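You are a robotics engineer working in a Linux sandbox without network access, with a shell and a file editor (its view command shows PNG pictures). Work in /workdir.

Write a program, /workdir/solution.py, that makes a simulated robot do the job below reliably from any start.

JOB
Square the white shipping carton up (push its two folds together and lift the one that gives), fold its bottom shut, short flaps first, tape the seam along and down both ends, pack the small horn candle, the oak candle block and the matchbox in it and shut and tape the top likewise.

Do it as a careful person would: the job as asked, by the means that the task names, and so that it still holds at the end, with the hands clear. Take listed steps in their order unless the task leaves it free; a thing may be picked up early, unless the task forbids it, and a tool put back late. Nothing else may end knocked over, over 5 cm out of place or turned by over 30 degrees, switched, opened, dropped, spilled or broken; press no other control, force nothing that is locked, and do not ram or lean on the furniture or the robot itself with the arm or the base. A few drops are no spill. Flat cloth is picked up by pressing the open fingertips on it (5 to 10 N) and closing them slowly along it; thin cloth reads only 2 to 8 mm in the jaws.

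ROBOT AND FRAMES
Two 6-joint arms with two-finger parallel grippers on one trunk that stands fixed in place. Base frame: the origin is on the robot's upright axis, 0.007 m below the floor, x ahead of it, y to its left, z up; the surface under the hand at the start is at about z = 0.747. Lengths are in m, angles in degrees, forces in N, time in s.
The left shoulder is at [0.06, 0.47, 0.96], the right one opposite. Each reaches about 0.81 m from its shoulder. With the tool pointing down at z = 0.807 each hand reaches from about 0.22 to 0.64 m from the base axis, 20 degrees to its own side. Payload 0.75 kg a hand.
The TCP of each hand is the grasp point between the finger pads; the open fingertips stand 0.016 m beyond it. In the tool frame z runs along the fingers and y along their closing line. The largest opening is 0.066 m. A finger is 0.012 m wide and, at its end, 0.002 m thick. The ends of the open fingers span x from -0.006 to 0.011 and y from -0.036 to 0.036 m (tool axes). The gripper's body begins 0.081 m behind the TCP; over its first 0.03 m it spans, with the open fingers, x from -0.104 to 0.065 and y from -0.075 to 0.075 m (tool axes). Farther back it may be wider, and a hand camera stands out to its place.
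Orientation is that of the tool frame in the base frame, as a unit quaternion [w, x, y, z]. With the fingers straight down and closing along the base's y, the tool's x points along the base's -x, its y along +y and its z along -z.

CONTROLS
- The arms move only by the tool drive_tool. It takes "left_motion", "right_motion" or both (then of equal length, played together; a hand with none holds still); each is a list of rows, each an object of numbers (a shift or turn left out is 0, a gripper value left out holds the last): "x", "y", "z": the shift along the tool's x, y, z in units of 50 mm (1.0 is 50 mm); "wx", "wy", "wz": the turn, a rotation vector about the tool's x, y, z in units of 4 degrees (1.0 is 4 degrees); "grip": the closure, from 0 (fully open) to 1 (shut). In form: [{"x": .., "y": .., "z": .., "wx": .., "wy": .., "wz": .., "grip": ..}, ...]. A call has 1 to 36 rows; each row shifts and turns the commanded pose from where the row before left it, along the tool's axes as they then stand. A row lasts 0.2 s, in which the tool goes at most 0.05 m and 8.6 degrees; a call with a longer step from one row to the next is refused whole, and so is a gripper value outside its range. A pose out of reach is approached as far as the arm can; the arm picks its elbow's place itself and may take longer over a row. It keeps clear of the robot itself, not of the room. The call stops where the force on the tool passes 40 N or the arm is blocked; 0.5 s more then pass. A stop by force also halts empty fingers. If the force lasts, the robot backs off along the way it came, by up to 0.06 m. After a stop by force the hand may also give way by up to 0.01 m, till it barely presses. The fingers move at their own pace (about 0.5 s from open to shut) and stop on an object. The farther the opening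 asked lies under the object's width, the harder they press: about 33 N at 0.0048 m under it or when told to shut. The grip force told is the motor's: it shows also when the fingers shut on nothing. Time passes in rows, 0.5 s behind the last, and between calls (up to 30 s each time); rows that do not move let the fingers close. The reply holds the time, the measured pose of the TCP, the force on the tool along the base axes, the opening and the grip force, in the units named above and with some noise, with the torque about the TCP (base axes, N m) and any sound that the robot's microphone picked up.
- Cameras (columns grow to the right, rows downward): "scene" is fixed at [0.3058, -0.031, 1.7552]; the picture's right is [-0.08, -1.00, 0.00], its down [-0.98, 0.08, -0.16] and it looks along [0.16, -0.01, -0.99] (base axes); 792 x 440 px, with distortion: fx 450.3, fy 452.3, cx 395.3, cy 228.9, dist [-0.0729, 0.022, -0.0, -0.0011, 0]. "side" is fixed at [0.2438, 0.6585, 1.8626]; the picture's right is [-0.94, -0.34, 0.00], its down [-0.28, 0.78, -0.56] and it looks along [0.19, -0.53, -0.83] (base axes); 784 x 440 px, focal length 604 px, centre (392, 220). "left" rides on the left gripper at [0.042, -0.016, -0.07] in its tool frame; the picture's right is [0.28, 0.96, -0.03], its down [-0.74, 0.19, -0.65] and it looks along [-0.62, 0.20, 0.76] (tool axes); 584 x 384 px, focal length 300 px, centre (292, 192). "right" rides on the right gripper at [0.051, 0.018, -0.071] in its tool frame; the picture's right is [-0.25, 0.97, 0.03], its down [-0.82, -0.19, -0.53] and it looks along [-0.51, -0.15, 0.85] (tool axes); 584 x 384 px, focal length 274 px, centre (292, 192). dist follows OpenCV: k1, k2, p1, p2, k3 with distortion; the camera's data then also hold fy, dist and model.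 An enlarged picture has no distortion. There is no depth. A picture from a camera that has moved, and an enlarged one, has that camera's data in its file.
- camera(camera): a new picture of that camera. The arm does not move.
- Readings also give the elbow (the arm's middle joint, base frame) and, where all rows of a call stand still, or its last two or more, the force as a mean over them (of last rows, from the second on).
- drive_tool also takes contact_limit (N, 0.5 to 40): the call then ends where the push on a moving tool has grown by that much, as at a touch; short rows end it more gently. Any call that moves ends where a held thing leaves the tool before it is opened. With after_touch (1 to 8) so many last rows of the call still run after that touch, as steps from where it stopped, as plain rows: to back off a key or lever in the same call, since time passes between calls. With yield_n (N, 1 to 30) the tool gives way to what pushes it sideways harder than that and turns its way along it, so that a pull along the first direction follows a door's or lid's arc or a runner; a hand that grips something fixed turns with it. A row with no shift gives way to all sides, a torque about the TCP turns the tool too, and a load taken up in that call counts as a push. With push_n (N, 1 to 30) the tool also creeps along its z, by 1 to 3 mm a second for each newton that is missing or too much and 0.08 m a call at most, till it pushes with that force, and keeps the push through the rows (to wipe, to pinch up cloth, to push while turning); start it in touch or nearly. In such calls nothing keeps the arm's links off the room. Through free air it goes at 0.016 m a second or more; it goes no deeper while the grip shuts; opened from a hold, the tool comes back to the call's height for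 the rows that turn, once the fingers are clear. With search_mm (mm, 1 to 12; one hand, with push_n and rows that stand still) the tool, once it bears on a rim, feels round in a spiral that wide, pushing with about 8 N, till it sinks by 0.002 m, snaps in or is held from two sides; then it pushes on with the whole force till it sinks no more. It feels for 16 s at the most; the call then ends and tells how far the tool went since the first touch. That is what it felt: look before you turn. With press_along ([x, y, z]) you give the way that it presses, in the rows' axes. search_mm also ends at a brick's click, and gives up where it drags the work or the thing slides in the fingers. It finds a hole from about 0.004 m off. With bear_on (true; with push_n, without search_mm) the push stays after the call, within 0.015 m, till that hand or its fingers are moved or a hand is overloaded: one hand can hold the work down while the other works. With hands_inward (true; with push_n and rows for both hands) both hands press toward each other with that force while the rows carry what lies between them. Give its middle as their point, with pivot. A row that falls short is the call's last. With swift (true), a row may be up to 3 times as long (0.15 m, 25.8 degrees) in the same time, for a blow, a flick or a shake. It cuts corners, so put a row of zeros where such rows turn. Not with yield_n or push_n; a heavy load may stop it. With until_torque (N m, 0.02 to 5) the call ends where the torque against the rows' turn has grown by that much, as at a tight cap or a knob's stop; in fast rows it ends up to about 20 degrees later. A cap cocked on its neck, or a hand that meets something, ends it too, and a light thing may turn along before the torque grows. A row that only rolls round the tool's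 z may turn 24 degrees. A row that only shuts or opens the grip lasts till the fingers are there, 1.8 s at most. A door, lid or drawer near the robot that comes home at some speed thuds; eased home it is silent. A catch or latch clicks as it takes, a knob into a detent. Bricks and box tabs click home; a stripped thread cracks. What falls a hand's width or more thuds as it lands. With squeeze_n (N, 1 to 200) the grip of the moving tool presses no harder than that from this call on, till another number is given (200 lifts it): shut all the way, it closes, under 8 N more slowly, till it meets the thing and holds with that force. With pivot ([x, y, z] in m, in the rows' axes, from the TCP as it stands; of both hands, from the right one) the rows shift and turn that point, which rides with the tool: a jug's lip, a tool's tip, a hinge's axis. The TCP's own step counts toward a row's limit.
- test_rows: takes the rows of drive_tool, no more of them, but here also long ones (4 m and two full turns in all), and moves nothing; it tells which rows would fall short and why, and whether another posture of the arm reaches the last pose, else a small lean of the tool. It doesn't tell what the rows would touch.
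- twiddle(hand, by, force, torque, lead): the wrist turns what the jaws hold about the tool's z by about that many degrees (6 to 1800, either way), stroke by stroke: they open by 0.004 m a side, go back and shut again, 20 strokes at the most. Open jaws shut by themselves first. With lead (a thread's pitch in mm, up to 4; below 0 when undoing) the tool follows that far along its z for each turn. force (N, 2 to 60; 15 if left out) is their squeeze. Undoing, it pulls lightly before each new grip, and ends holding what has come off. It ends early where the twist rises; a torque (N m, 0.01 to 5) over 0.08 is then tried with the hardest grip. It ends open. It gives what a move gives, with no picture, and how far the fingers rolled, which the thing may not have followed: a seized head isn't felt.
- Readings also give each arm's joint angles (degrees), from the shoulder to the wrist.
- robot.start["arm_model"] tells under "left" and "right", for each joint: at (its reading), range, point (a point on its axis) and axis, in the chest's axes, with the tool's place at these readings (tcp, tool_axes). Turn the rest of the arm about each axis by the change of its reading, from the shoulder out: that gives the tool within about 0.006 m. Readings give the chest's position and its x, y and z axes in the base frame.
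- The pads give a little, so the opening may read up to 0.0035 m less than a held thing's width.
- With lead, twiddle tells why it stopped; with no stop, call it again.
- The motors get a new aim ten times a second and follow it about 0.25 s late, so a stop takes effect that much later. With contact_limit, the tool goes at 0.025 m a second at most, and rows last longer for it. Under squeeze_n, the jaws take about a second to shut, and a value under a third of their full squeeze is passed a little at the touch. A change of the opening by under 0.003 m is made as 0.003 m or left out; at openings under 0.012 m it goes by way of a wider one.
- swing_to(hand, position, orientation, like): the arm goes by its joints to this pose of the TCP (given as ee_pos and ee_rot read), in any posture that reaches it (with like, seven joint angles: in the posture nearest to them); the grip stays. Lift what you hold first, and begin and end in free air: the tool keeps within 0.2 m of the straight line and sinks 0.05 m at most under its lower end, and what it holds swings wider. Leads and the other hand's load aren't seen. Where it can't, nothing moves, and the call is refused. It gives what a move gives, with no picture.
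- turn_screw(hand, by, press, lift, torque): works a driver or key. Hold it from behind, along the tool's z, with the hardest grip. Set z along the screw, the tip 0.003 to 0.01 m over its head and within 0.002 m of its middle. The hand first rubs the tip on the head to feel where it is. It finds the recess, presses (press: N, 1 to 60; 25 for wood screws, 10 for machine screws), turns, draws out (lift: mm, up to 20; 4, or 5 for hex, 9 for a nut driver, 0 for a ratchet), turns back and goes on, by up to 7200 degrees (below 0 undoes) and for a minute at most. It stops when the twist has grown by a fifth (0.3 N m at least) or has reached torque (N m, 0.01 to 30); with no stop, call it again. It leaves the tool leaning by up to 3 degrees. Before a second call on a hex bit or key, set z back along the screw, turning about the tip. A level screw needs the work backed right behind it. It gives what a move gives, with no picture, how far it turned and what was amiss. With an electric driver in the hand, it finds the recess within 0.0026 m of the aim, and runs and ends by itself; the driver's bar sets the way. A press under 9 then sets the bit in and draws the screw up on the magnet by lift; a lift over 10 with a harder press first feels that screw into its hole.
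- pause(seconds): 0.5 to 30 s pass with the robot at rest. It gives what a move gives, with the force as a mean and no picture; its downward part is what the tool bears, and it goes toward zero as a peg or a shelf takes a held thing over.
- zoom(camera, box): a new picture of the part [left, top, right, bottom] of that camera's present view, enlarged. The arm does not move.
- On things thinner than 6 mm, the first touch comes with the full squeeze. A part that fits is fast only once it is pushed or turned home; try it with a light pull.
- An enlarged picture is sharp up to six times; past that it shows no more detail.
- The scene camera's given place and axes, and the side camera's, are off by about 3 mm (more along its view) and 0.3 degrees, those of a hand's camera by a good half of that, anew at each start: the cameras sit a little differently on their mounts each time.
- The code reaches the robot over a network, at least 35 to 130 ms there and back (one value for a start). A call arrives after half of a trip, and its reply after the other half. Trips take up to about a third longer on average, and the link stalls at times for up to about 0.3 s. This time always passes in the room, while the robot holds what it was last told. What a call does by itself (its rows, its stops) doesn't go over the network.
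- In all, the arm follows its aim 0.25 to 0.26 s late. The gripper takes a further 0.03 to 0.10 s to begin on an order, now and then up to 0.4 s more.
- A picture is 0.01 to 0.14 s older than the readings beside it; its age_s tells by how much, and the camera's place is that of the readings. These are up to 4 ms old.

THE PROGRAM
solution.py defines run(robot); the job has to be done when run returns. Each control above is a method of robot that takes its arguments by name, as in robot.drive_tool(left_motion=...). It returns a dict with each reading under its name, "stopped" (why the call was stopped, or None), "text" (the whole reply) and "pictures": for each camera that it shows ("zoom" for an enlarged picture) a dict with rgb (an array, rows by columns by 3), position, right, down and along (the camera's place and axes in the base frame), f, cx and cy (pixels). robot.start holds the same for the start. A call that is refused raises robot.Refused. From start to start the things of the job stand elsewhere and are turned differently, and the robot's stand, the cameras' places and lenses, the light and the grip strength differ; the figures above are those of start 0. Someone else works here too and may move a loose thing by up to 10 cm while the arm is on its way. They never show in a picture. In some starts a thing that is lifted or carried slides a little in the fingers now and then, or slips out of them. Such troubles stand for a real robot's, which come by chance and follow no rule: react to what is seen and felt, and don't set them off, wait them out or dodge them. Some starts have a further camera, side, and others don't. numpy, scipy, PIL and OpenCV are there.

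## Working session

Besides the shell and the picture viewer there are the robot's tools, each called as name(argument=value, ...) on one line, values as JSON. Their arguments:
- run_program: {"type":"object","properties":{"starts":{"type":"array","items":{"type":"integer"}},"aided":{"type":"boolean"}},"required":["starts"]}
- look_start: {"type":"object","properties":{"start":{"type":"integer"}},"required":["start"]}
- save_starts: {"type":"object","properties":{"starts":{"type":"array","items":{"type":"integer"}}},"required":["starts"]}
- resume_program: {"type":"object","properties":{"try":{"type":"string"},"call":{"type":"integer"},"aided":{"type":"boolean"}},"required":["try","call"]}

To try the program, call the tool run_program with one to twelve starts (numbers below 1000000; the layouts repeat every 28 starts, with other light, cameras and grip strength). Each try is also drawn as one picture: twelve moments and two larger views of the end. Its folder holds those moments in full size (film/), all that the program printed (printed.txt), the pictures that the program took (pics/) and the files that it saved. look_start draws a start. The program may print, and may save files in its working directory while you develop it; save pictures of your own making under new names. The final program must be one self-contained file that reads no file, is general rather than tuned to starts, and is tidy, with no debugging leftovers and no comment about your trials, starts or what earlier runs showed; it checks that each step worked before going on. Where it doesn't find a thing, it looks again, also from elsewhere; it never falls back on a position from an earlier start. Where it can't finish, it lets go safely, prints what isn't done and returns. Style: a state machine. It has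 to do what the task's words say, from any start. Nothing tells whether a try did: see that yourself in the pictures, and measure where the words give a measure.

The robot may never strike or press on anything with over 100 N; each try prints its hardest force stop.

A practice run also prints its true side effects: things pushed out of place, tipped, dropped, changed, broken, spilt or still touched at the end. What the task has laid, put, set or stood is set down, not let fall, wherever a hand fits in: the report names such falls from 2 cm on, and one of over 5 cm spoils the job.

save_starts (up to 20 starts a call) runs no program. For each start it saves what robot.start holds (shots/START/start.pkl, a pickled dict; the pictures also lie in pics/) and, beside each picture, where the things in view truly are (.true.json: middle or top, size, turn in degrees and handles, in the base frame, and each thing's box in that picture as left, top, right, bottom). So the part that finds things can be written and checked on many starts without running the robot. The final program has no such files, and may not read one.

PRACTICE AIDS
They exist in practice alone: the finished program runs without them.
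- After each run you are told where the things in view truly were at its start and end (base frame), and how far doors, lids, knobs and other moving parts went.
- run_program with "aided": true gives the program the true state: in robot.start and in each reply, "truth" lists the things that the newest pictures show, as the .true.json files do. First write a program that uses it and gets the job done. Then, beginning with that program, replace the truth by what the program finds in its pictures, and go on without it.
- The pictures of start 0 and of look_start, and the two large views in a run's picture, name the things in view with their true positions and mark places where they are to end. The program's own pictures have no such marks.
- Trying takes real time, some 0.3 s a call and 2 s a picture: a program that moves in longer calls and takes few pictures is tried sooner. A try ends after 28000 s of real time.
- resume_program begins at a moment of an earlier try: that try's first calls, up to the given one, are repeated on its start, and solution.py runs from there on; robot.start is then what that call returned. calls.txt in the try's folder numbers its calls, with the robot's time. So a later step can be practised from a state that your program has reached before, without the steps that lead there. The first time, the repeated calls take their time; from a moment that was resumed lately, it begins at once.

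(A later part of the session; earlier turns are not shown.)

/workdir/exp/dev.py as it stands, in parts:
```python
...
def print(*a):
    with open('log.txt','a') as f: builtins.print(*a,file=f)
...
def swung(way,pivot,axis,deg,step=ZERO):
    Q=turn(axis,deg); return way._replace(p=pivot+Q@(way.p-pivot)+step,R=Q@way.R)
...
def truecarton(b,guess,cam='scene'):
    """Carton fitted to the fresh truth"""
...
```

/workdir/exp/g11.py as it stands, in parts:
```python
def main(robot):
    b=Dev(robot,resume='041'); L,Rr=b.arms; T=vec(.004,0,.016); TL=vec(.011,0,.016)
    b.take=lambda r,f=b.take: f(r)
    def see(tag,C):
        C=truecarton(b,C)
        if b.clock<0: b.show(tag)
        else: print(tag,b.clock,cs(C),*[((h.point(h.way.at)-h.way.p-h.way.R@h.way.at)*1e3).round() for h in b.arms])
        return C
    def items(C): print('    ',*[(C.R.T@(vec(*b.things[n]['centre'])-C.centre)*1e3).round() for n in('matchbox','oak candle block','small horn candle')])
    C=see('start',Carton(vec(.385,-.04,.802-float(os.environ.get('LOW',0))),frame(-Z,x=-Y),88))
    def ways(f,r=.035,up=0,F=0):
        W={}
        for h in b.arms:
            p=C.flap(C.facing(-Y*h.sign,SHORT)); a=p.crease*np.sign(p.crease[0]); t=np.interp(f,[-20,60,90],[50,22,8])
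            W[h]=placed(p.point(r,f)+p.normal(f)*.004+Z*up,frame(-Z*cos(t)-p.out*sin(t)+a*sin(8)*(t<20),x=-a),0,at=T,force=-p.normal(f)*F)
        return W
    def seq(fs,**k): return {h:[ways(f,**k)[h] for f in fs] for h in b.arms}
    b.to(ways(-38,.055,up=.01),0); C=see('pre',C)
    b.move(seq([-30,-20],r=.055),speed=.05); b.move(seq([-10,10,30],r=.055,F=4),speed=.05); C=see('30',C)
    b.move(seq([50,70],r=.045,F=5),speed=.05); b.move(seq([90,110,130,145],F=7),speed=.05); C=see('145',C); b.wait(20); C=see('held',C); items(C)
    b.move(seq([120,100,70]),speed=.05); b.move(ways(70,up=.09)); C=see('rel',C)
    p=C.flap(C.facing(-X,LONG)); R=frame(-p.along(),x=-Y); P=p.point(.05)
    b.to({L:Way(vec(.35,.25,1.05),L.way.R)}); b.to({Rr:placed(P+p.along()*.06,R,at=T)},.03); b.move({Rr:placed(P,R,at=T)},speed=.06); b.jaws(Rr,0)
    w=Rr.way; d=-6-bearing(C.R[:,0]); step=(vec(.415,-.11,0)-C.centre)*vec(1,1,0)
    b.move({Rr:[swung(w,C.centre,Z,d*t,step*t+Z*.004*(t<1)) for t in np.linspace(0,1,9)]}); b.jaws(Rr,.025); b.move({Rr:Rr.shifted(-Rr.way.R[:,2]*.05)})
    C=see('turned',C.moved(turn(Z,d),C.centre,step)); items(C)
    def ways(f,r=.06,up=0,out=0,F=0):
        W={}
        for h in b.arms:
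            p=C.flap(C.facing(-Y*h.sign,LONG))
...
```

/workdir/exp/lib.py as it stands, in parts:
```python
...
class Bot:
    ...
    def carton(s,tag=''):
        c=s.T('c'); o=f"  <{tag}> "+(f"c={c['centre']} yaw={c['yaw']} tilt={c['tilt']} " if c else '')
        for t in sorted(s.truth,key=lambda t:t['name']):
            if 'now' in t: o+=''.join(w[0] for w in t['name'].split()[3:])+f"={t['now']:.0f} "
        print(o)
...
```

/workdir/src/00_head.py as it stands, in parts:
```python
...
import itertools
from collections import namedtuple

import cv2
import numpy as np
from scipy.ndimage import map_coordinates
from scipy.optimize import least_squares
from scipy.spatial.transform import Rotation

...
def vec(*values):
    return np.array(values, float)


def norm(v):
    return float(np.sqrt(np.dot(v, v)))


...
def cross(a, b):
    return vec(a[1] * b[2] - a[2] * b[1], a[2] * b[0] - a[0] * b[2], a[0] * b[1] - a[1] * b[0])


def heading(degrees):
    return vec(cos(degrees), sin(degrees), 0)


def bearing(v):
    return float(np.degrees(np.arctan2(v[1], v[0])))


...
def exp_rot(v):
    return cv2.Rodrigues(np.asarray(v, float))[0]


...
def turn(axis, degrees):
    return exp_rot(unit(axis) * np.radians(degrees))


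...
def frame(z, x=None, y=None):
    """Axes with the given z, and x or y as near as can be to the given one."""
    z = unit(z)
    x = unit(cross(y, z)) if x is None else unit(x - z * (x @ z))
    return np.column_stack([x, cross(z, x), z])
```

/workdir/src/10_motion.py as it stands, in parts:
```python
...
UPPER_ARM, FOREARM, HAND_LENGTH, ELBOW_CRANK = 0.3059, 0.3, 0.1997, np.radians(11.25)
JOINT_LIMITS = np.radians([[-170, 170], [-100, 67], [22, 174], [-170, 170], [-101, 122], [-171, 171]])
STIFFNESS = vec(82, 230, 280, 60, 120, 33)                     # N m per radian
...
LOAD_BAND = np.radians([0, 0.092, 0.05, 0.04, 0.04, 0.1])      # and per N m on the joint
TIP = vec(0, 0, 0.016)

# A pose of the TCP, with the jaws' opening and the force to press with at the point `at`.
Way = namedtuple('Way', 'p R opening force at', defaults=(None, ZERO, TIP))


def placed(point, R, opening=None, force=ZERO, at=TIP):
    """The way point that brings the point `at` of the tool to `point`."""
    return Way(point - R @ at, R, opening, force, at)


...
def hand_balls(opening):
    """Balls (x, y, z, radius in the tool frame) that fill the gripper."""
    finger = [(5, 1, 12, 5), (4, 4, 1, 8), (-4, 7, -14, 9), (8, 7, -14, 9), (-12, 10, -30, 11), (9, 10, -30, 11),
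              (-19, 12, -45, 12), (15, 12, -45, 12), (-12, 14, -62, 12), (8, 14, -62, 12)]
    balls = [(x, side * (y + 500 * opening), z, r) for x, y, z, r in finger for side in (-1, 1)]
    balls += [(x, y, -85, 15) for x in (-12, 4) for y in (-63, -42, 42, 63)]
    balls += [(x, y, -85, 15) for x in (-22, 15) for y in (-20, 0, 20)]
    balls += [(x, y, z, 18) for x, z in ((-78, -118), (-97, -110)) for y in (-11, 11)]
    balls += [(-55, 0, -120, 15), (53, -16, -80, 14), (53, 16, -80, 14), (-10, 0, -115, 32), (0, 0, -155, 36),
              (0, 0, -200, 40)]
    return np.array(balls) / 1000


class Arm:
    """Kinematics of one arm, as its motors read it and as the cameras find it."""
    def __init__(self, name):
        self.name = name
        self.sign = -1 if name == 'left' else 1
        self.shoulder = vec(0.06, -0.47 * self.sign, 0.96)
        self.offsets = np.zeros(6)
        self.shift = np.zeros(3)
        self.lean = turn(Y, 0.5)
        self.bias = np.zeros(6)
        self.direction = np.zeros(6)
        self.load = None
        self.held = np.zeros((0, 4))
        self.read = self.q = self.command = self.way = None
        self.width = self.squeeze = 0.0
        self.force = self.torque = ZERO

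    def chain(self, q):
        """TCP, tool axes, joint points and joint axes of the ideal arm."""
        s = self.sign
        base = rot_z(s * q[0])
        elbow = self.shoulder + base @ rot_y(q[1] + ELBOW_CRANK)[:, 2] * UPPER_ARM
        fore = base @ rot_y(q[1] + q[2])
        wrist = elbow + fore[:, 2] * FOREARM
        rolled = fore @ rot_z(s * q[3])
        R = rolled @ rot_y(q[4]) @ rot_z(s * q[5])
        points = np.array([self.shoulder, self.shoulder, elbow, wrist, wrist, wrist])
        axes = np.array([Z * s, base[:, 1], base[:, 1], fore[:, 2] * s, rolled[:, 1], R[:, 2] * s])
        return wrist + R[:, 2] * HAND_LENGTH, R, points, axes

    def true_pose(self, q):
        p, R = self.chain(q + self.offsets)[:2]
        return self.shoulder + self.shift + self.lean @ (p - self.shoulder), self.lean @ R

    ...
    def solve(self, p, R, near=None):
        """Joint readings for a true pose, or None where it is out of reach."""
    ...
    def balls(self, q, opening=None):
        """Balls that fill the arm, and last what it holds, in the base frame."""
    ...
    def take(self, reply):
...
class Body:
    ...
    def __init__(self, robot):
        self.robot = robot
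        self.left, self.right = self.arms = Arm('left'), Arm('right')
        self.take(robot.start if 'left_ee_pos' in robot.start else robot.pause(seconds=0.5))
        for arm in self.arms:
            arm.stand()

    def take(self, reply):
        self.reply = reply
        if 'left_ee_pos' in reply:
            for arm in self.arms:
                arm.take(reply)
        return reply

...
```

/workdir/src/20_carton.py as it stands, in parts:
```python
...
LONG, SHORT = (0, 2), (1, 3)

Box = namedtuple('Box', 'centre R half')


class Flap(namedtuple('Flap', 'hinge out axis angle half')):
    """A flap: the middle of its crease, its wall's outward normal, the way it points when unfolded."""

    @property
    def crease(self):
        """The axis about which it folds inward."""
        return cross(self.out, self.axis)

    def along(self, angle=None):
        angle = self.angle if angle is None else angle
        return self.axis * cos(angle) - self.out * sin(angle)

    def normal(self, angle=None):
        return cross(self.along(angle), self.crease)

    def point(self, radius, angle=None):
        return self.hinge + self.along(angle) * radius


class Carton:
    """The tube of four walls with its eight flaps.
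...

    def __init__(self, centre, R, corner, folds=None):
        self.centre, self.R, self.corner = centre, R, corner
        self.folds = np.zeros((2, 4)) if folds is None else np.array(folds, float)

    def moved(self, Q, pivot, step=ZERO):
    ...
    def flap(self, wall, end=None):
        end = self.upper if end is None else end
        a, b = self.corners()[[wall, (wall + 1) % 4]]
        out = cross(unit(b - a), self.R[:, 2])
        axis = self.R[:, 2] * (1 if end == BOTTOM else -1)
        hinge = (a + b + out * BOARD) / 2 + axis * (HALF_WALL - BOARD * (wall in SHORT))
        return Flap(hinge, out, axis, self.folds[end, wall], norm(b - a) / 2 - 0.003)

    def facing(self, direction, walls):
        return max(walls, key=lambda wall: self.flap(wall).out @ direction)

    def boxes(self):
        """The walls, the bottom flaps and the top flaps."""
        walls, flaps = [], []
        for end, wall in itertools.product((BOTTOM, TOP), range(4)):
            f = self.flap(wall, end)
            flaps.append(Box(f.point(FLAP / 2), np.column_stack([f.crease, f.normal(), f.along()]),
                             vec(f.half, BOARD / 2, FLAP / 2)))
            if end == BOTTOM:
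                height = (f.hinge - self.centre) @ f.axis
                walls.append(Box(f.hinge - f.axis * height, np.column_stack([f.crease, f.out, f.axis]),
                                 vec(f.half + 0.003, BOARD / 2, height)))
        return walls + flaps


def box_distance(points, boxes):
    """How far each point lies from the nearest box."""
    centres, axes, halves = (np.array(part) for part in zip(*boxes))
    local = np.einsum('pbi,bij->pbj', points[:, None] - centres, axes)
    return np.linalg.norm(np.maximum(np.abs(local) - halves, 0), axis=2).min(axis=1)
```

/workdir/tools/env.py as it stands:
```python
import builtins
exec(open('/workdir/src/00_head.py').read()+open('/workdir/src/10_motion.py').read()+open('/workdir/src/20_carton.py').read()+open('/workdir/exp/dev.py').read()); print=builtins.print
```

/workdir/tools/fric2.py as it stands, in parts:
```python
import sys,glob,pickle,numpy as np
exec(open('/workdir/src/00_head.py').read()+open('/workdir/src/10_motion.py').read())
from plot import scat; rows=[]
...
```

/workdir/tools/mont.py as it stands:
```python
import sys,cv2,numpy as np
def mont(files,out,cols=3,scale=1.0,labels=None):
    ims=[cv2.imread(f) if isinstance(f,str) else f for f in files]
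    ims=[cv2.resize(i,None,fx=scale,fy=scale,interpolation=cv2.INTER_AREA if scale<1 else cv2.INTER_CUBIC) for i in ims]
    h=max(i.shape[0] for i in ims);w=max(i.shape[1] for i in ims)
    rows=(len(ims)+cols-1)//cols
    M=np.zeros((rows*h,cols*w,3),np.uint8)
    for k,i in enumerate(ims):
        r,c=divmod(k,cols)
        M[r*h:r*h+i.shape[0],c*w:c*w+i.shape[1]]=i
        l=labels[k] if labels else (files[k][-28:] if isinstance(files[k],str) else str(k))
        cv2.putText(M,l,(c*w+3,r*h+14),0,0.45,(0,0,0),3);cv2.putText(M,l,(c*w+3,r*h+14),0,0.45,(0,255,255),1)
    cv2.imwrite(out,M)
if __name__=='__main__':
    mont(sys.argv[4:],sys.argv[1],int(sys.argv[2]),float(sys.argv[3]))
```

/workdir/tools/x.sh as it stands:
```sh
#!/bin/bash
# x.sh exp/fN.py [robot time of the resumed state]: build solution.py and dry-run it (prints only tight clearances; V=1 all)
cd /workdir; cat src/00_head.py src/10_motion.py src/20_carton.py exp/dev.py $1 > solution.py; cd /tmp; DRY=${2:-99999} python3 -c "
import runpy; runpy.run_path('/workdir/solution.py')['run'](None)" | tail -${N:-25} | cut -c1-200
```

```bash
cd /workdir && R=$(ls -d runs/* | tail -1); cut -c1-200 $R/log.txt | sed 's/\. / /g; s/  */ /g'; tail -1 $R/calls.txt; python3 tools/mont.py v/a.jpg 5 0.4 $(ls $R/pics/*scene.png | tail -12 | sed -n '1p;3p;5p;6p;10p;11p') $(ls $R/pics/*right.png | tail -9 | sed -n '1p;4p;9p') $(ls $R/pics/*zoom.png | tail -1)
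```

```text
start 745.5 [375.3 -32.4 803.1] yaw -103.1 z [ 0.037 -0.009 -0.999] th 87.4 [ 0 90 0 90 -23 -20 -20 -21] [-0 -2 -1.] [ 1 1 -1.]
pre 748.6 [375.3 -32.3 803 ] yaw -103.2 z [ 0.037 -0.009 -0.999] th 87.4 [ 88 90 88 90 -23 -20 -20 -21] [2 1 2.] [ 2 2 -3.]
30 751.6 [374.8 -32.5 803.1] yaw -103.3 z [ 0.031 -0.007 -0.999] th 87.4 [ 88 90 88 90 -23 30 -20 29] [ 1 1 -1.] [ 4 -0 -2.]
145 755.1 [376.4 -32.8 803 ] yaw -103.3 z [ 0.003 -0.001 -1 ] th 87.4 [ 88 90 88 90 -23 134 -20 149] [-0 1 -2.] [4 6 3.]
held 775.9 [376.4 -32.9 802.9] yaw -103.3 z [ 0.002 -0.001 -1 ] th 87.4 [ 88 90 88 90 -23 134 -20 149] [ 0 2 -3.] [4 6 3.]
 [ 59 -42 35.] [-239 -38 36.] [ 7 16 24.]
rel 779.3 [374.6 -32.9 802.9] yaw -103.2 z [ 0.037 -0.009 -0.999] th 87.4 [ 88 90 88 90 -23 81 -20 90] [2 0 2.] [ 3 1 -2.]
614, in main
 b.move({Rr:[swung(w,C.centre,Z,d*t,step*t+Z*.004*(t<1)) for t in np.linspace(0,1,9)]}); b.jaws(Rr,.025); b.move({Rr:Rr.shifted(-Rr.way.R[:,2]*.05)})
 ~~~~~~^^^^^^^^^^^^^^^^^^^^^^^^^^^^^^^^^^^^^^^^^^^^^^^^^^^^^^^^^^^^^^^^^^^^^^^^^^^^^^^^
 File "solution.py", line 297, in move
 raise Trouble('the %s hand cannot reach %s' % (arm.name, np.round(way.p, 3)))
<run_path>.Trouble: the right hand cannot reach [ 0.403 -0.214 0.911]

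448 788.2 s drive_toolls: cannot access 'runs/042_start72/pics/*right.png': No such file or directory
```

View /workdir/v/a.jpg

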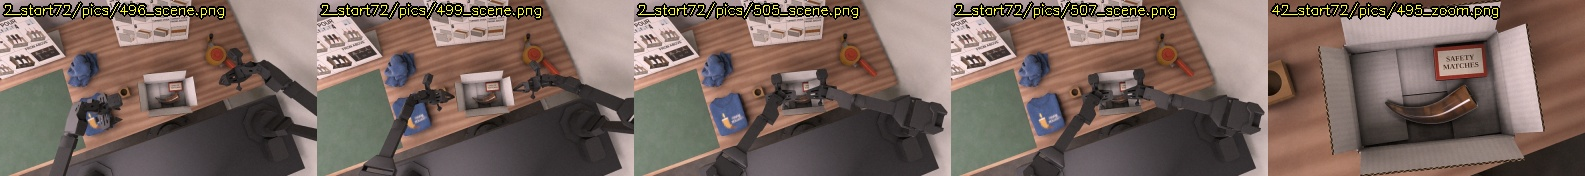

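```bash
cd /workdir && sed -i 's/R=frame(-p.along(),x=-Y)/R=frame(-p.along(),x=p.crease*np.sign(p.crease[1]))/; s/frame(-Z,x=-Y),88))/frame(-Z,x=heading(-103)),88,[[88]*4,[-21]*4]))/' exp/g11.py && V=1 N=50 tools/x.sh exp/g11.py 745 | cut -c1-130 | sed 's/arm.plat.table.limit//; s/\. / /g; s/  */ /g' | sed -n '7,9p;$p'
```

```text
[rel] [ 27 143 80 27.] [49 29 68 7 67 37.] [48 10 97 1 54 60.]
^^^
 File "/workdir/solution.py", line 506, in to
```

```bash
cd /workdir && python3 - <<'E'
exec(open('tools/env.py').read())
JOINT_LIMITS[5]=-4,4
for h in(Arm('right'),Arm('left')):
 for fl in(0,-21):
  for side in(-X,X):
   for lean in(-30,0,30):
    C=Carton(vec(.385,-.05,.802),frame(-Z,x=heading(-90)),88,[[88]*4,[fl]*4]); p=C.flap(C.facing(side,LONG)); R=frame(-p.along(),x=-Y)@turn(Y,lean); w=placed(p.point(.05),R)
    d=84 if (h.name=='right')==(side[0]<0) else -96
    Q=[h.solve(*swung(w,C.centre,Z,d*t,vec(.03,-.06,0)*t)[:2]) for t in(0,.5,1)]
    if all(q is not None for q in Q): print(h.name,fl,side[0],lean,*[np.degrees(q[2:]).round().astype(int) for q in Q])
E
```

```text
right 0 -1.0 -30 [104  28  40 -57] [  93   31   71 -108] [  62   18  102 -143]
right 0 -1.0 0 [ 76   0  75 -30] [ 90   0  70 -82] [  87    0   71 -135]
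right 0 -1.0 30 [ 33 -14 118 -29] [ 85 -29  81 -61] [ 108  -35   48 -102]
right 0 1.0 -30 [ 71  27  58 -63] [101   1  32  -3] [108 -35  48  78]
right -21 -1.0 -30 [116  -9  19 -26] [ 115   45   49 -132] [  80   31   88 -163]
right -21 -1.0 0 [ 91 -23  62 -10] [115  -6  39 -76] [ 105   22   52 -157]
right -21 -1.0 30 [ 55 -28 103 -12] [107 -43  61 -36] [ 124  -30   20 -101]
right -21 1.0 -30 [ 37  36  88 -53] [ 99  40  41 -34] [124 -30  20  79]
left 0 1.0 30 [ 39  22  68 131] [  64   -3   47 -174] [  52  -27   68 -116]
left -21 -1.0 0 [ 55 -21  77 168] [ 80  -7  51 108] [51 16 70 38]
```

```bash
cd /workdir && sed -i 's/x=p.crease\*np.sign(p.crease\[1\]))/x=-p.crease*np.sign(p.crease[1]))@turn(Y,10)/' exp/g11.py && tools/x.sh exp/g11.py 745
```

```text
     [ 54. -50.  35.] [-21. -42.  28.] [ 5. 33. 24.]
     [ 6. -7. 35.] [  7. -82.  28.] [-70. -66.  24.]
(array([ 0.622, -0.403,  0.977]), array([-0.1795, -0.034 ,  0.011 ]))
```

resume_program(try="041_start72", call=429, aided=true)

```text
start 72: the program ran to its end; ended at 808 s after 35 calls; force stops 1, the hardest at 40 N; side effects: order box back top is still touched; order box front top is still touched; picture: runs/043_start72/film.png
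truly, at the start (base frame, m): white shipping carton middle [0.413, -0.042, 0.749], turned -86.0 degrees; small horn candle middle [0.347, 0.204, 0.761], turned 101.0 degrees; white shipping carton inside top [0.369, -0.044, 0.826], turned -86.0 degrees; oak candle block middle [0.468, 0.191, 0.767], turned 91.0 degrees; matchbox middle [0.601, 0.223, 0.758], turned -92.0 degrees; white shipping carton left bottom flap middle [0.326, -0.012, 0.756], turned to 0.0 degrees (shut 90.0, open 0.0); white shipping carton front bottom flap middle [0.325, -0.047, 0.749], turned to 0.0 degrees (shut 90.0, open 0.0); folded blue t-shirt middle [0.407, 0.388, 0.779], turned -87.0 degrees; white shipping carton back bottom flap middle [0.334, -0.197, 0.759], turned to 0.0 degrees (shut 90.0, open 0.0); white shipping carton left wall middle [0.411, -0.007, 0.756], turned to 2.0 degrees (shut 90.0, open 0.0); folded blue t-shirt middle [0.417, 0.392, 0.758], turned -90.0 degrees; white shipping carton back wall middle [0.423, -0.191, 0.759], turned to 178.0 degrees (shut 90.0, open 0.0); white shipping carton left top flap middle [0.496, -0.001, 0.756], turned to 0.0 degrees (shut 90.0, open 0.0); white shipping carton front top flap middle [0.502, -0.036, 0.749], turned to 0.0 degrees (shut 90.0, open 0.0); white shipping carton back top flap middle [0.512, -0.185, 0.759], turned to 0.0 degrees (shut 90.0, open 0.0)
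truly, at the end (base frame, m): white shipping carton middle [0.47, -0.006, 0.801], turned -3.0 degrees; small horn candle middle [0.471, -0.101, 0.774], turned 110.0 degrees; white shipping carton inside top [0.466, -0.084, 0.758], turned -3.0 degrees; oak candle block middle [0.468, 0.191, 0.767], turned 91.0 degrees; matchbox middle [0.531, -0.045, 0.767], turned -5.0 degrees; white shipping carton back top flap middle [0.468, -0.159, 0.893], turned to -1.8 degrees (shut 90.0, open 0.0); white shipping carton front top flap middle [0.469, -0.028, 0.882], turned to 38.3 degrees (shut 90.0, open 0.0); white shipping carton back wall middle [0.468, -0.16, 0.804], turned to 92.6 degrees (shut 90.0, open 0.0); white shipping carton left top flap middle [0.395, -0.076, 0.849], turned to 90.2 degrees (shut 90.0, open 0.0); white shipping carton right top flap middle [0.543, -0.088, 0.855], turned to 82.6 degrees (shut 90.0, open 0.0); white shipping carton back bottom flap middle [0.47, -0.123, 0.752], turned to 87.9 degrees (shut 90.0, open 0.0); white shipping carton right wall middle [0.581, -0.089, 0.803], turned to 87.4 degrees (shut 90.0, open 0.0); white shipping carton left wall middle [0.357, -0.077, 0.803], turned to 87.4 degrees (shut 90.0, open 0.0); white shipping carton front bottom flap middle [0.468, -0.045, 0.75], turned to 87.9 degrees (shut 90.0, open 0.0); white shipping carton right bottom flap middle [0.542, -0.09, 0.756], turned to 89.6 degrees (shut 90.0, open 0.0); white shipping carton left bottom flap middle [0.395, -0.078, 0.756], turned to 89.6 degrees (shut 90.0, open 0.0)
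truly, parts that move: white shipping carton left bottom flap turns from 90 (shut) to 0 (open) degrees: 0 at the start, 0 to 89.6 on the way, 89.6 at the end; white shipping carton front bottom flap turns from 90 (shut) to 0 (open) degrees: 0 at the start, 0 to 87.9 on the way, 87.9 at the end; white shipping carton back bottom flap turns from 90 (shut) to 0 (open) degrees: 0 at the start, 0 to 87.9 on the way, 87.9 at the end; white shipping carton left wall turns from 90 (shut) to 0 (open) degrees: 2 at the start, 2 to 87.5 on the way, 87.4 at the end; white shipping carton back wall turns from 90 (shut) to 0 (open) degrees: 178 at the start, 92.5 to 178 on the way, 92.6 at the end; white shipping carton left top flap turns from 90 (shut) to 0 (open) degrees: 0 at the start, -21.4 to 148.8 on the way, 90.2 at the end; white shipping carton front top flap turns from 90 (shut) to 0 (open) degrees: 0 at the start, -23.3 to 39.1 on the way, 38.3 at the end; white shipping carton back top flap turns from 90 (shut) to 0 (open) degrees: 0 at the start, -22 to 2.2 on the way, -1.8 at the end
```

```bash
cd /workdir && R=$(ls -d runs/* | tail -1); cut -c1-200 $R/log.txt | sed 's/\. / /g; s/  */ /g'; tail -1 $R/calls.txt; python3 tools/mont.py v/a.jpg 5 0.4 $(ls $R/pics/*scene.png | tail -12 | sed -n '1p;3p;5p;6p;10p;11p') $(ls $R/pics/*right.png | tail -9 | sed -n '1p;4p;9p') $(ls $R/pics/*zoom.png | tail -1)
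```

```text
start 745.5 [375.3 -32.4 803.1] yaw -103.1 z [ 0.037 -0.009 -0.999] th 87.4 [ 88 90 88 90 -23 -20 -20 -21] [-0 -2 -1.] [ 1 1 -1.]
pre 748.6 [375.3 -32.3 803 ] yaw -103.2 z [ 0.037 -0.009 -0.999] th 87.4 [ 88 90 88 90 -23 -20 -20 -21] [2 1 1.] [ 2 2 -3.]
30 751.6 [374.3 -32.6 803 ] yaw -103.5 z [ 0.033 -0.008 -0.999] th 87.4 [ 88 90 88 90 -23 30 -20 28] [ 1 1 -1.] [ 4 -0 -2.]
145 755.1 [376 -33 803.] yaw -103.6 z [ 0.001 -0 -1 ] th 87.4 [ 88 90 88 90 -23 134 -20 149] [ 1 2 -3.] [5 6 3.]
held 775.9 [376.2 -33 802.9] yaw -103.5 z [ 0.002 -0 -1 ] th 87.5 [ 88 90 88 90 -23 134 -20 149] [ 1 2 -3.] [5 6 3.]
 [ 60 -43 35.] [-239 -37 36.] [ 7 16 24.]
rel 779.2 [374.2 -33 802.9] yaw -103.4 z [ 0.036 -0.009 -0.999] th 87.5 [ 88 90 88 90 -23 81 -20 90] [2 0 2.] [ 2 1 -2.]
turned 794.6 [ 416.8 -114.8 802.9] yaw -6.0 z [ 0.005 0.035 -0.999] th 87.5 [ 88 90 88 90 -23 81 -21 90] [-1 -2 2.] [ 3 2 -2.]
 [ 60 -42 34.] [ 19 -308 47.] [ 4 16 29.]
touch 800.9 [ 416.8 -114.8 803 ] yaw -6.0 z [ 0.004 0.034 -0.999] th 87.5 [ 88 90 88 90 -17 81 -15 90] [ 5 4 -2.] [ 2 -1 -4.]
f0 802.5 [ 417.1 -111.2 803 ] yaw -5.8 z [-0.003 -0.021 -1 ] th 87.5 [88 90 88 90 16 81 1 90] [-2 -5 1.] [ 2 5 -0.]
f30 804.3 [435.1 -94.7 802.9] yaw -5.1 z [-0.004 -0.036 -0.999] th 87.5 [88 90 88 90 33 81 2 90] [16 13 3.] [ 11 -18 -9.]
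STOPPED 806.6 stopped in row 6 (left hand): the force on the tool passed its limit at 40 N (the readings are from after the stop); the commanded pose is now the measured one
[ABORT] t=808.2 L e=[0 0 1] r=0.3 F=[-8 9 3] w=60 R e=[ 1 -1 0] r=0.4 F=[-8 -5 2] w=60 | c=[0.47, -0.006, 0.801] -3 89 bbf=88 btf=-2 fbf=88 ftf=38 lbf=90 ltf=90 lw=87 rbf=90 rtf=83 
 return self.play({arm: s[1:] + s[-1:] * rest for arm, s in steps.items()}, **options)
 ~~~~~~~~~^^^^^^^^^^^^^^^^^^^^^^^^^^^^^^^^^^^^^^^^^^^^^^^^^^^^^^^^^^^^^^^^^^^^^
 File "solution.py", line 482, in play
 if not r and 'contact_limit' not in o: s.pic('scene'); s.show('ABORT'); raise Trouble('stopped')
 ^^^^^^^^^^^^^^^^^^^^^^^^
<run_path>.Trouble: stopped

464 808.3 s camerals: cannot access 'runs/043_start72/pics/*right.png': No such file or directory
```

View /workdir/v/a.jpg

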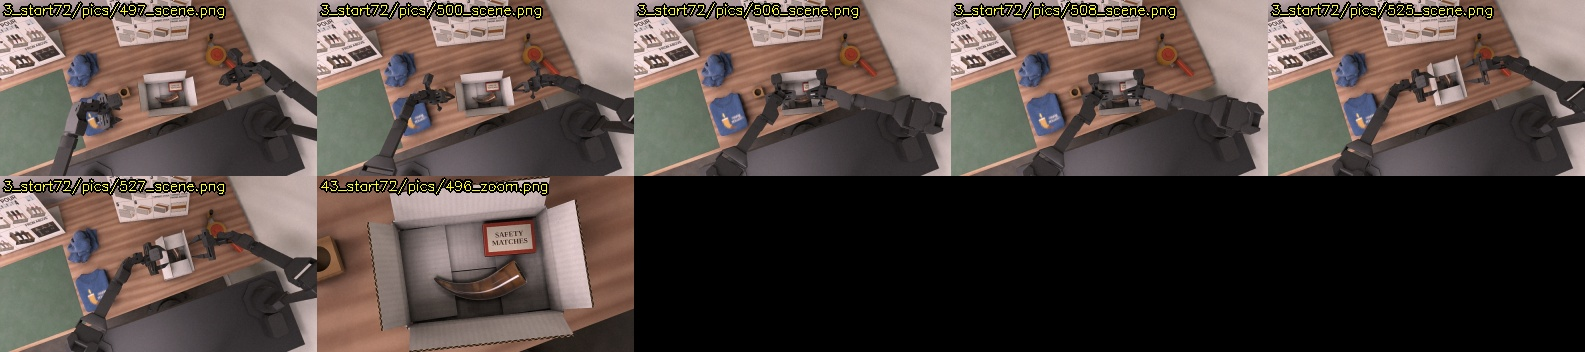

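```bash
cd /workdir
python3 - <<'E'
import pickle,numpy as np
for s in range(28):
    st=pickle.load(open(f'/workdir/shots/{s}/start.pkl','rb')); o=f'{s:2d}'
    for n in('scene','side'):
        c=st['pictures'].get(n)
        if c: o+=f" {n[:2]} {np.round(c['position'],2).tolist()} f{c['f']:.0f}".replace(' 0.',' .').replace('-0.','-.').replace(',','')
    print(o,'|',*[f"f{st['pictures'][n]['f']:.0f}" for n in('left','right')],*{st['pictures'][n]['rgb'].shape[:2] for n in('left','right')},[n for n,c in st['pictures'].items() if 'dist' in c],np.round(st['left_ee_pos'],2).tolist()+np.round(st['right_ee_pos'],2).tolist() if s<8 else '')
E
```

```text
 0 sc [0.31 -.03 1.76] f450 si [0.24 .66 1.86] f604 | f300 f274 (384, 584) ['scene'] [0.26, 0.12, 1.09, 0.33, -0.11, 1.01]
 1 sc [0.38 .7 1.27] f592 si [0.25 1.31 1.72] f604 | f270 f268 (384, 584) ['scene'] [0.28, 0.06, 1.04, 0.39, -0.27, 1.06]
 2 sc [0.04 .68 1.24] f563 si [0.76 .48 1.52] f521 | f270 f306 (384, 584) ['scene'] [0.34, 0.24, 1.05, 0.28, -0.04, 1.08]
 3 sc [0.29 -.15 1.73] f430 si [0.24 .5 1.42] f604 | f311 f270 (384, 584) ['scene'] [0.28, 0.07, 1.07, 0.36, -0.22, 0.99]
 4 sc [0.14 -.23 1.73] f449 si [0.33 .83 1.58] f604 | f290 f312 (384, 584) ['scene'] [0.35, 0.03, 0.96, 0.41, -0.28, 0.99]
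 5 sc [0.15 .55 1.09] f586 si [0.85 -.38 1.58] f476 | f269 f323 (384, 584) ['scene'] [0.29, 0.05, 1.04, 0.36, -0.38, 1.05]
 6 sc [0.21 -.09 1.72] f504 si [0.26 .83 1.53] f604 | f292 f288 (384, 584) ['scene'] [0.35, 0.06, 0.97, 0.33, -0.25, 1.06]
 7 sc [0.15 -.09 1.71] f420 si [0.87 .02 1.59] f434 | f296 f282 (384, 584) ['scene'] [0.26, 0.12, 1.07, 0.39, -0.2, 0.99]
 8 sc [-.11 .56 1.21] f592 si [-.43 .59 2.11] f604 | f289 f292 (384, 584) ['scene'] 
 9 sc [0.26 .16 1.65] f558 si [0.78 -.39 1.56] f501 | f294 f329 (384, 584) ['scene'] 
10 sc [0.6 -.19 1.76] f384 si [0.32 .44 1.52] f502 | f301 f312 (384, 584) ['scene'] 
11 sc [0.3 .01 1.76] f410 si [0.08 .94 1.52] f604 | f299 f268 (384, 584) ['scene'] 
12 sc [0.28 -.23 1.75] f485 si [0.41 .56 1.35] f545 | f319 f304 (384, 584) ['scene'] 
13 sc [-.14 .41 1.16] f564 si [0.82 -.4 1.59] f451 | f263 f275 (384, 584) ['scene'] 
14 sc [-.17 .46 1.19] f574 si [0.23 -.56 1.57] f604 | f282 f277 (384, 584) ['scene'] 
15 sc [0.24 -.12 1.74] f424 si [-.21 .64 2.15] f604 | f330 f278 (384, 584) ['scene'] 
16 sc [0.32 .15 1.71] f445 si [0.12 .6 1.34] f532 | f270 f305 (384, 584) ['scene'] 
17 sc [0.06 .65 1.13] f580 si [-.27 .68 2.14] f604 | f309 f300 (384, 584) ['scene'] 
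18 sc [0.89 .64 1.15] f567 si [0.16 .65 1.33] f604 | f261 f282 (384, 584) ['scene'] 
19 sc [-.21 -.5 1.13] f575 si [0.24 .84 1.63] f604 | f316 f284 (384, 584) ['scene'] 
20 sc [0.21 .68 1.22] f538 si [0.79 .41 1.46] f496 | f269 f292 (384, 584) ['scene'] 
21 sc [-.26 -.46 1.21] f586 si [0.4 .54 1.48] f559 | f302 f313 (384, 584) ['scene'] 
22 sc [0.13 .76 1.11] f575 si [0.81 .57 1.43] f529 | f332 f316 (384, 584) ['scene'] 
23 sc [0.57 1.46 1.48] f586 si [-.13 .87 1.35] f604 | f320 f290 (384, 584) ['scene'] 
24 sc [0.88 .5 1.18] f548 si [0.11 .8 1.6] f604 | f323 f304 (384, 584) ['scene'] 
25 sc [0.1 .72 1.05] f598 si [0.58 .63 1.43] f533 | f278 f262 (384, 584) ['scene'] 
26 sc [0.29 .65 1.2] f586 si [-.11 .57 1.73] f604 | f317 f309 (384, 584) ['scene'] 
27 sc [-.04 .92 1.25] f586 si [0.7 -.64 1.67] f539 | f265 f320 (384, 584) ['scene'] 
```

```bash
cd /workdir && cat > src/30_vision.py <<'E'


# ---------------------------------------------------------------- seeing

# Turns log RGB into brightness and two colour channels. Colour counts more, as shadows leave it alone.
CONTRAST = np.array([[1 / 3, 1 / 3, 1 / 3], [1.3, -1.3, 0], [0.6, 0.6, -1.2]], np.float32)


def sample(image, pixels, outside=0):
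    flat = pixels.reshape(-1, pixels.shape[-2], 2).astype(np.float32)
    values = cv2.remap(image, flat, None, cv2.INTER_LINEAR, borderValue=outside)
    return values.reshape(pixels.shape[:-1] + image.shape[2:])


class Stand:
    """How a fixed camera truly sits."""

    def __init__(self):
        self.error = np.zeros(6)


class View:
    """A picture, with its camera's place and the parts that the arms hide."""

    def __init__(self, picture, carrier, arms):
        self.carrier = carrier
        self.rgb = np.asarray(picture['rgb'])
        self.focal = vec(picture['f'], picture.get('fy', picture['f']))
        self.middle = vec(picture['cx'], picture['cy']) - 0.5
        self.distortion = picture.get('dist')
        position = vec(*picture['position'])
        axes = frame(vec(*picture['along']), x=vec(*picture['right']))
        if isinstance(carrier, Arm):
            p, R = carrier.read_pose
            position, axes, self.q = R.T @ (position - p), R.T @ axes, carrier.read
        self.mount = position, axes
        self.postures = [(arm, arm.read, arm.width) for arm in arms]
        self.contrast = cv2.transform(np.log(self.rgb.astype(np.float32) + 14), CONTRAST)
        self.blurs = {}
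        self.place()
        self.mask()

    def place(self):
        position, axes = self.mount
        if isinstance(self.carrier, Arm):
            p, R = self.carrier.true_pose(self.q)
            self.eye, self.axes = p + R @ (position + self.carrier.eye_error), R @ axes
        else:
            self.eye, self.axes = position + self.carrier.error[:3], exp_rot(self.carrier.error[3:]) @ axes
        return self.eye

    def project(self, points):
        local = (points - self.eye) @ self.axes
        flat = local[..., :2] / np.maximum(local[..., 2:], 1e-3)
        if self.distortion is not None:
            k1, k2, p1, p2 = self.distortion[:4]
            square = np.minimum(np.sum(flat ** 2, axis=-1, keepdims=True), 2)
            flat = (flat * (1 + k1 * square + k2 * square ** 2 + 2 * (flat @ [p2, p1])[..., None])
                    + square * [p2, p1])
        return np.clip(flat * self.focal + self.middle, -2e4, 2e4)

    def mask(self):
        hidden = np.zeros(self.rgb.shape[:2], np.uint8)
        rim = np.array([d for d in itertools.product((-1, 0, 1), repeat=3) if any(d)], float)
        rim /= np.linalg.norm(rim, axis=1)[:, None]
        for arm, q, width in self.postures:
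            centres, radii = arm.balls(q, width)
            own = arm is self.carrier
            for part in FINGER_PARTS if own else FINGER_PARTS + ARM_PARTS:
                points = centres[part, None] + rim * (radii[part, None, None] + (0.002 if own else 0.008))
                points = points[(points - self.eye) @ self.axes[:, 2] > 0.01]
                if len(points):
                    cv2.fillConvexPoly(hidden, cv2.convexHull(self.project(points).astype(np.int32)), 1)
        self.free = 1 - hidden.astype(np.float32)

    def shows(self, points):
        return sample(self.free, self.project(points)) > 0.99

    def blurred(self, sigma):
        if sigma not in self.blurs:
            self.blurs[sigma] = cv2.GaussianBlur(self.contrast, (0, 0), sigma)
        return self.blurs[sigma]

    def edges(self, shape, spread):
        """Looks for each visible stroke of a shape's outline, about `spread` metres to either side.

        Gives the strokes' indices, their normals, where their middles are seen and how clearly.
        """
        strokes = shape.outline(self.eye)
        pixels = self.project(strokes)
        chord = pixels[:, -1] - pixels[:, 0]
        length = np.linalg.norm(chord, axis=1)
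        index = np.flatnonzero(shape.visible(strokes, self.eye) & self.shows(strokes).all(axis=1) & (length > 3))
        if not len(index):
            return index, np.zeros((0, 2)), np.zeros((0, 2)), np.zeros(0)
        pixels, normal = pixels[index], (chord[:, ::-1] * [1, -1])[index] / length[index, None]
        width = max(1.0, spread * self.focal[0] / norm(strokes[index].mean(axis=(0, 1)) - self.eye))
        blur = float(np.clip(2 ** np.round(np.log2(width / 5)), 0.7, 4))
        steps = np.arange(-np.ceil(4 * width / blur) - 4, np.ceil(4 * width / blur) + 5) * blur / 2
        grid = pixels[:, :, None] + steps[:, None] * normal[:, None, None]
        profile = sample(self.blurred(blur), grid).mean(axis=1)
        free = sample(self.free, grid).min(axis=1) > 0.99
        change = profile[:, 6:] - profile[:, :-6]
        size = np.linalg.norm(change, axis=2) * np.where(change @ shape.ink < 0, 0.3, 1)
        before, here, after = size[:, :-2], size[:, 1:-1], size[:, 2:]
        peak = (here >= before) & (here > after) & free[:, :-8] & free[:, 8:]
        strength = peak * here ** 2 / (here ** 2 + 0.12 ** 2)
        offset = steps[4:-4] + blur / 4 * (after - before) / np.maximum(2 * here - before - after, 1e-6) * peak
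        best = np.arange(len(index)), np.argmax(strength * np.exp(-0.5 * (offset / width) ** 2), axis=1)
        return index, normal, pixels.mean(axis=1) + offset[best][:, None] * normal, strength[best]


Fit = namedtuple('Fit', 'shape support count error')


def fit(views, build, sigma, spread):
    """Moves the shape build(x) onto the edges in the views; x has the prior spread `sigma`.

    Gives the shape, the share of its visible outline that is borne out, how many strokes
    that outline has, and how unsure x remains.
    """
    sigma = np.array(sigma, float)
    x = np.zeros(len(sigma))

    def misfit(values):
        shape = build(values * sigma)
        return np.concatenate([
            np.sum((view.project(shape.outline(view.place())[index]).mean(axis=1) - seen) * normal, axis=1)
            for view, (index, normal, seen, _) in zip(views, found)])

    for reach in np.r_[np.geomspace(spread, 0.001, int(2.5 * np.log(spread / 0.001)) + 2), 0.001]:
        shape = build(x * sigma)
        scales = [view.focal[0] / norm(view.place() - shape.centre) for view in views]
        found = [view.edges(shape, reach) for view in views]
        strength = np.concatenate([f[3] for f in found])
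        noise = np.concatenate([np.full(len(f[0]), np.hypot(0.4, 0.4 * reach * s)) for f, s in zip(found, scales)])
        residual = misfit(x) / noise
        jacobian = np.column_stack([(misfit(x + d * 0.01) / noise - residual) / 0.01 for d in np.eye(len(x))])
        step = np.zeros(len(x))
        for _ in range(6):
            weighted = jacobian.T * strength / (1 + (residual + jacobian @ step) ** 2) / 2
            information = weighted @ jacobian + np.eye(len(x))
            step = -np.linalg.solve(information, weighted @ residual + x)
        x = x + step
    support = np.sum(strength / (1 + (residual + jacobian @ step) ** 4 / 30)) / max(len(strength), 1)
    return Fit(build(x * sigma), support, len(strength), np.sqrt(np.diag(np.linalg.inv(information))) * sigma)


def calibrate(views, carton):
    """Finds the arms' and the cameras' errors from their views of the flat carton."""
    carriers = list(dict.fromkeys(view.carrier for view in views))
    priors = [ARM_ERRORS if isinstance(c, Arm) else np.repeat([0.004, 0.006], 3) for c in carriers]
    sigma = [vec(0.03, 0.03, 0.015, 6, 0.3)] + priors

    def build(x):
        place, *errors = np.split(x, np.cumsum([len(s) for s in sigma])[:-1])
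        for carrier, error in zip(carriers, errors):
            carrier.error = error
        return Carton.lying(carton.centre + place[:3], bearing(carton.R[:, 0]) + place[3], carton.corner + place[4])

    return fit(views, build, np.concatenate(sigma), 0.03)
E
python3 - <<'E'
s=open('/workdir/src/10_motion.py').read()
s=s.replace("""    balls = [(x, side * (y + 500 * opening), z, r) for x, y, z, r in finger for side in (-1, 1)]""","""    balls = [(x, side * (y + 500 * opening), z, r) for side in (-1, 1) for x, y, z, r in finger]""")
s=s.replace("""TIP = vec(0, 0, 0.016)
""","""TIP = vec(0, 0, 0.016)
# How far the joints' zeros, the shoulder's place and lean and the hand camera's place may be off.
ARM_ERRORS = np.r_[np.radians([0.8, 0.8, 0.8, 3, 1.2, 2.5]), [0.003] * 3, np.radians([0.3, 0.3]), [0.002] * 3]
# Which of an arm's balls belong together.
FINGER_PARTS = [slice(14, 24), slice(24, 34)]
ARM_PARTS = [slice(0, 7), slice(7, 14), slice(34, 48), slice(48, 53), slice(53, 58)]
""")
s=s.replace("""        self.offsets = np.zeros(6)
        self.shift = np.zeros(3)
        self.lean = turn(Y, 0.5)
""","""        self.error = np.zeros(len(ARM_ERRORS))
""")
s=s.replace("""    def chain(self, q):""","""    @property
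    def error(self):
        return self._error

    @error.setter
    def error(self, values):
        self._error = values
        self.offsets, self.shift, lean, self.eye_error = np.split(values, [6, 9, 11])
        self.lean = exp_rot(np.r_[lean, 0]) @ turn(Y, TRUNK_LEAN)

    def chain(self, q):""")
s=s.replace("JOINT_LIMITS =","TRUNK_LEAN = 0.5\nJOINT_LIMITS =",1)
open('/workdir/src/10_motion.py','w').write(s)
s=open('/workdir/src/20_carton.py').read()
s=s.replace("""    def __init__(self, centre, R, corner, folds=None):
        self.centre, self.R, self.corner = centre, R, corner
        self.folds = np.zeros((2, 4)) if folds is None else np.array(folds, float)
""","""    ink = vec(0.5, -0.4, -0.8)

    def __init__(self, centre, R, corner, folds=None):
        self.centre, self.R, self.corner = centre, R, corner
        self.folds = np.zeros((2, 4)) if folds is None else np.array(folds, float)

    @staticmethod
    def lying(centre, yaw, corner):
        return Carton(centre, frame(cross(heading(yaw), Z), y=Z), corner)
""")
s=s.replace("""    def boxes(self):""","""    @cached_property
    def boxes(self):""")
s=s.replace("""        return walls + flaps
""","""        return walls + flaps

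    @cached_property
    def faces(self):
        \"\"\"The strokes round the panels' broad faces, and those faces' normals.\"\"\"
        centres, axes, halves = (np.array(part)[PANEL_OF] for part in zip(*self.boxes))
        strokes = centres[:, None] + np.einsum('gij,gkj->gki', axes, PANEL_STROKES * halves[:, None])
        return strokes, axes[:, :, 1] * PANEL_STROKES[:, 0, 1:2]

    def outline(self, eye):
        return self.faces[0]

    def visible(self, strokes, eye):
        middles = strokes.mean(axis=1)
        rays = (eye - middles) / np.linalg.norm(eye - middles, axis=1)[:, None]
        level = PANEL_STROKES[:, :, 2].mean(axis=1)
        on_wall = PANEL_OF < 4
        fold = self.folds[np.where(on_wall, level < 0, PANEL_OF // 4 - 1), PANEL_OF % 4]
        unbent = ((level < -0.999) | on_wall & (level > 0.999)) & (np.abs(fold) < 35)
        seen = (np.sum(self.faces[1] * rays, axis=1) > 0.15) & ~unbent
        seen[seen] = ~shadowed(middles[seen] + self.faces[1][seen] * 0.0005, rays[seen], self.boxes)
        return seen
""")
s=s.replace("""Box = namedtuple('Box', 'centre R half')
""","""Box = namedtuple('Box', 'centre R half')


def strokes_round(corners, counts):
    \"\"\"Cuts the sides of a polygon into so many strokes each, of five points each.\"\"\"
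    corners = np.array(corners, float)
    sides = zip(corners, np.roll(corners, -1, axis=0), counts)
    return np.vstack([a + (b - a) * ((np.arange(5 * n) + 0.7) / (5 * n + 0.4)).reshape(n, 5, 1) for a, b, n in sides])


def panel_strokes():
    \"\"\"Strokes round both faces of the twelve panels, anticlockwise and in half sizes, and their panels.\"\"\"
    strokes = [strokes_round([(-s, s, -1), (-s, s, 1), (s, s, 1), (s, s, -1)], [3, 8 if panel % 2 == 0 else 6] * 2)
               for panel in range(12) for s in (1, -1)]
    return np.vstack(strokes), np.repeat(np.arange(24) // 2, [len(s) for s in strokes])


PANEL_STROKES, PANEL_OF = panel_strokes()
""")
s+='''

def shadowed(points, rays, boxes):
    """Whether the ray from each point meets a box."""
    centres, axes, halves = (np.array(part) for part in zip(*boxes))
    local = np.einsum('pbi,bij->pbj', points[:, None] - centres, axes)
    way = np.einsum('pi,bij->pbj', rays, axes) + 1e-12
    enter, leave = -local / way - halves / np.abs(way), -local / way + halves / np.abs(way)
    return np.any(np.maximum(enter.max(axis=2), 0) < leave.min(axis=2), axis=1)
'''
open('/workdir/src/20_carton.py','w').write(s)
s=open('/workdir/src/00_head.py').read()
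s=s.replace("from collections import namedtuple\n","from collections import namedtuple\nfrom functools import cached_property\n").replace("from scipy.ndimage import map_coordinates\nfrom scipy.optimize import least_squares\n","")
open('/workdir/src/00_head.py','w').write(s)
E
cat > tools/env.py <<'E'
import builtins,glob,pickle,sys,time,os,json
for _f in sorted(glob.glob('/workdir/src/*.py')): exec(compile(open(_f).read(),_f,'exec'))
np.set_printoptions(precision=4,suppress=True,linewidth=200)
def draw(v,shapes,scale=1,tag='',crop=None):
    im=cv2.resize(np.ascontiguousarray(v.rgb[...,::-1]),None,fx=scale,fy=scale,interpolation=cv2.INTER_CUBIC); v.place()
    for c in cv2.findContours(cv2.resize((v.free<.5).astype(np.uint8),im.shape[1::-1]),0,2)[0]: cv2.polylines(im,[c],1,(255,0,255),1)
    for s,col in zip(shapes,[(0,255,0),(0,255,255),(255,255,0),(0,0,255),(255,0,0)]*3):
        st=s.outline(v.eye); ok=s.visible(st,v.eye)
        for p in v.project(st[ok])[:,::2].reshape(-1,2): cv2.circle(im,tuple(((p+.5)*scale-.5).round().astype(int).tolist()),0 if scale<1.4 else 1,col,-1)
    if crop:
        c=(v.project(shapes[0].centre)+.5)*scale; im=cv2.getRectSubPix(im,(crop,crop),tuple(np.clip(c,0,3000).tolist()))
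    cv2.putText(im,tag,(2,12),0,.45,(0,255,255)); return im
def mont(ims,cols,size=None,out='/workdir/v/a.jpg'):
    size=size or ims[0].shape[1::-1]; ims=[cv2.resize(i,size,interpolation=cv2.INTER_AREA) for i in ims]; ims+=[ims[0]*0]*(-len(ims)%cols)
    cv2.imwrite(out,np.vstack([np.hstack(ims[i:i+cols]) for i in range(0,len(ims),cols)]),[1,93])
E
cat > /tmp/t1.py <<'E'
exec(open('/workdir/tools/env.py').read())
LAY=pickle.load(open('/workdir/shots/lay.pkl','rb'))
for st in(72,39):
    data,tr,am=pickle.load(open(f'/workdir/runs/010_start{st}/cal.pkl','rb')); O,u,a=LAY[st%28]['flat']; true=O+u*.185+Z*.0066
    ref=None
    for sub in(slice(0,22),slice(0,7),slice(7,14),slice(14,21)):
        arms=[Arm('left'),Arm('right')]; V=[]
        for h in arms:
            for _,c,r,cmd in [d for d in data if d[0]==h.name][sub]:
                for k in arms: k.take(r)
                V.append(View(c,h,arms))
        t=time.time(); F=calibrate(V,Carton.lying(true+[.02,-.02,.008],bearing(u)+4,2))
        Q=ref and ref[0] or [[v.q for v in V if v.carrier is h] for h in arms]; P=np.array([[h.true_pose(q)[0] for q in qs] for h,qs in zip(arms,Q)]); ref=ref or (Q,P)
        print(st,'%.1fs'%(time.time()-t),((F.shape.centre-true)*1e3).round(1),round(bearing(F.shape.R[:,0])-bearing(u),2),round(F.shape.corner,2),round(F.support,2),F.count,(np.sqrt(((P-ref[1])**2).mean(1))*1e3).round(1).ravel())
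        if sub.stop==22: print(*[(h.error*np.r_[[57.3]*6,[1e3]*3,57.3,57.3,[1e3]*3]).round(1) for h in arms],sep='\n')
mont([draw(v,[F.shape]) for v in V[4:10]],3)
E
python3 /tmp/t1.py
```

```text
72 3.0s [-0.2 -3.2 -0.9] -0.32 1.85 0.8 2093 [0. 0. 0. 0. 0. 0.]
[-0.5  0.  -0.7  2.6 -0.2 -1.9 -0.   1.6  0.4 -0.  -0.1  2.6  1.6  0.2]
[-0.6 -0.6  0.6  1.  -0.3 -0.3  0.2 -1.7 -0.1  0.3 -0.1 -1.8 -0.5  0.3]
72 1.0s [ 1.  -3.4 -1.9] -0.34 1.83 0.81 682 [1.1 0.2 0.9 0.2 0.2 0.5]
72 1.0s [-0.2 -2.8 -0.5] -0.31 1.93 0.81 700 [0.3 0.8 1.1 0.3 0.1 0.6]
72 1.0s [-1.2 -3.  -0.1] -0.26 1.8 0.82 627 [0.9 0.6 0.2 0.7 0.5 0.1]
39 2.9s [ 1.5 -0.3  0.3] 0.04 1.87 0.8 2013 [0. 0. 0. 0. 0. 0.]
[ 0.4 -0.  -0.1 -1.4  0.1  0.3  0.1 -1.   0.8  0.  -0.4 -0.5 -0.2 -2.2]
[ 0.5 -0.6 -0.  -1.3 -0.5 -0.4 -0.1  0.9 -0.5 -0.1  0.1 -2.  -2.6 -1.6]
39 0.9s [ 1.3 -0.6 -0.9] 0.07 2.0 0.81 675 [0.3 0.1 0.9 1.  0.6 0.5]
39 1.0s [2.5 0.1 0.7] -0.05 1.9 0.81 631 [1.  0.5 0.4 1.  0.5 0.7]
39 1.0s [ 1.7 -0.8 -0.1] 0.02 1.92 0.8 625 [0.2 0.3 0.1 0.3 0.5 0.9]
```

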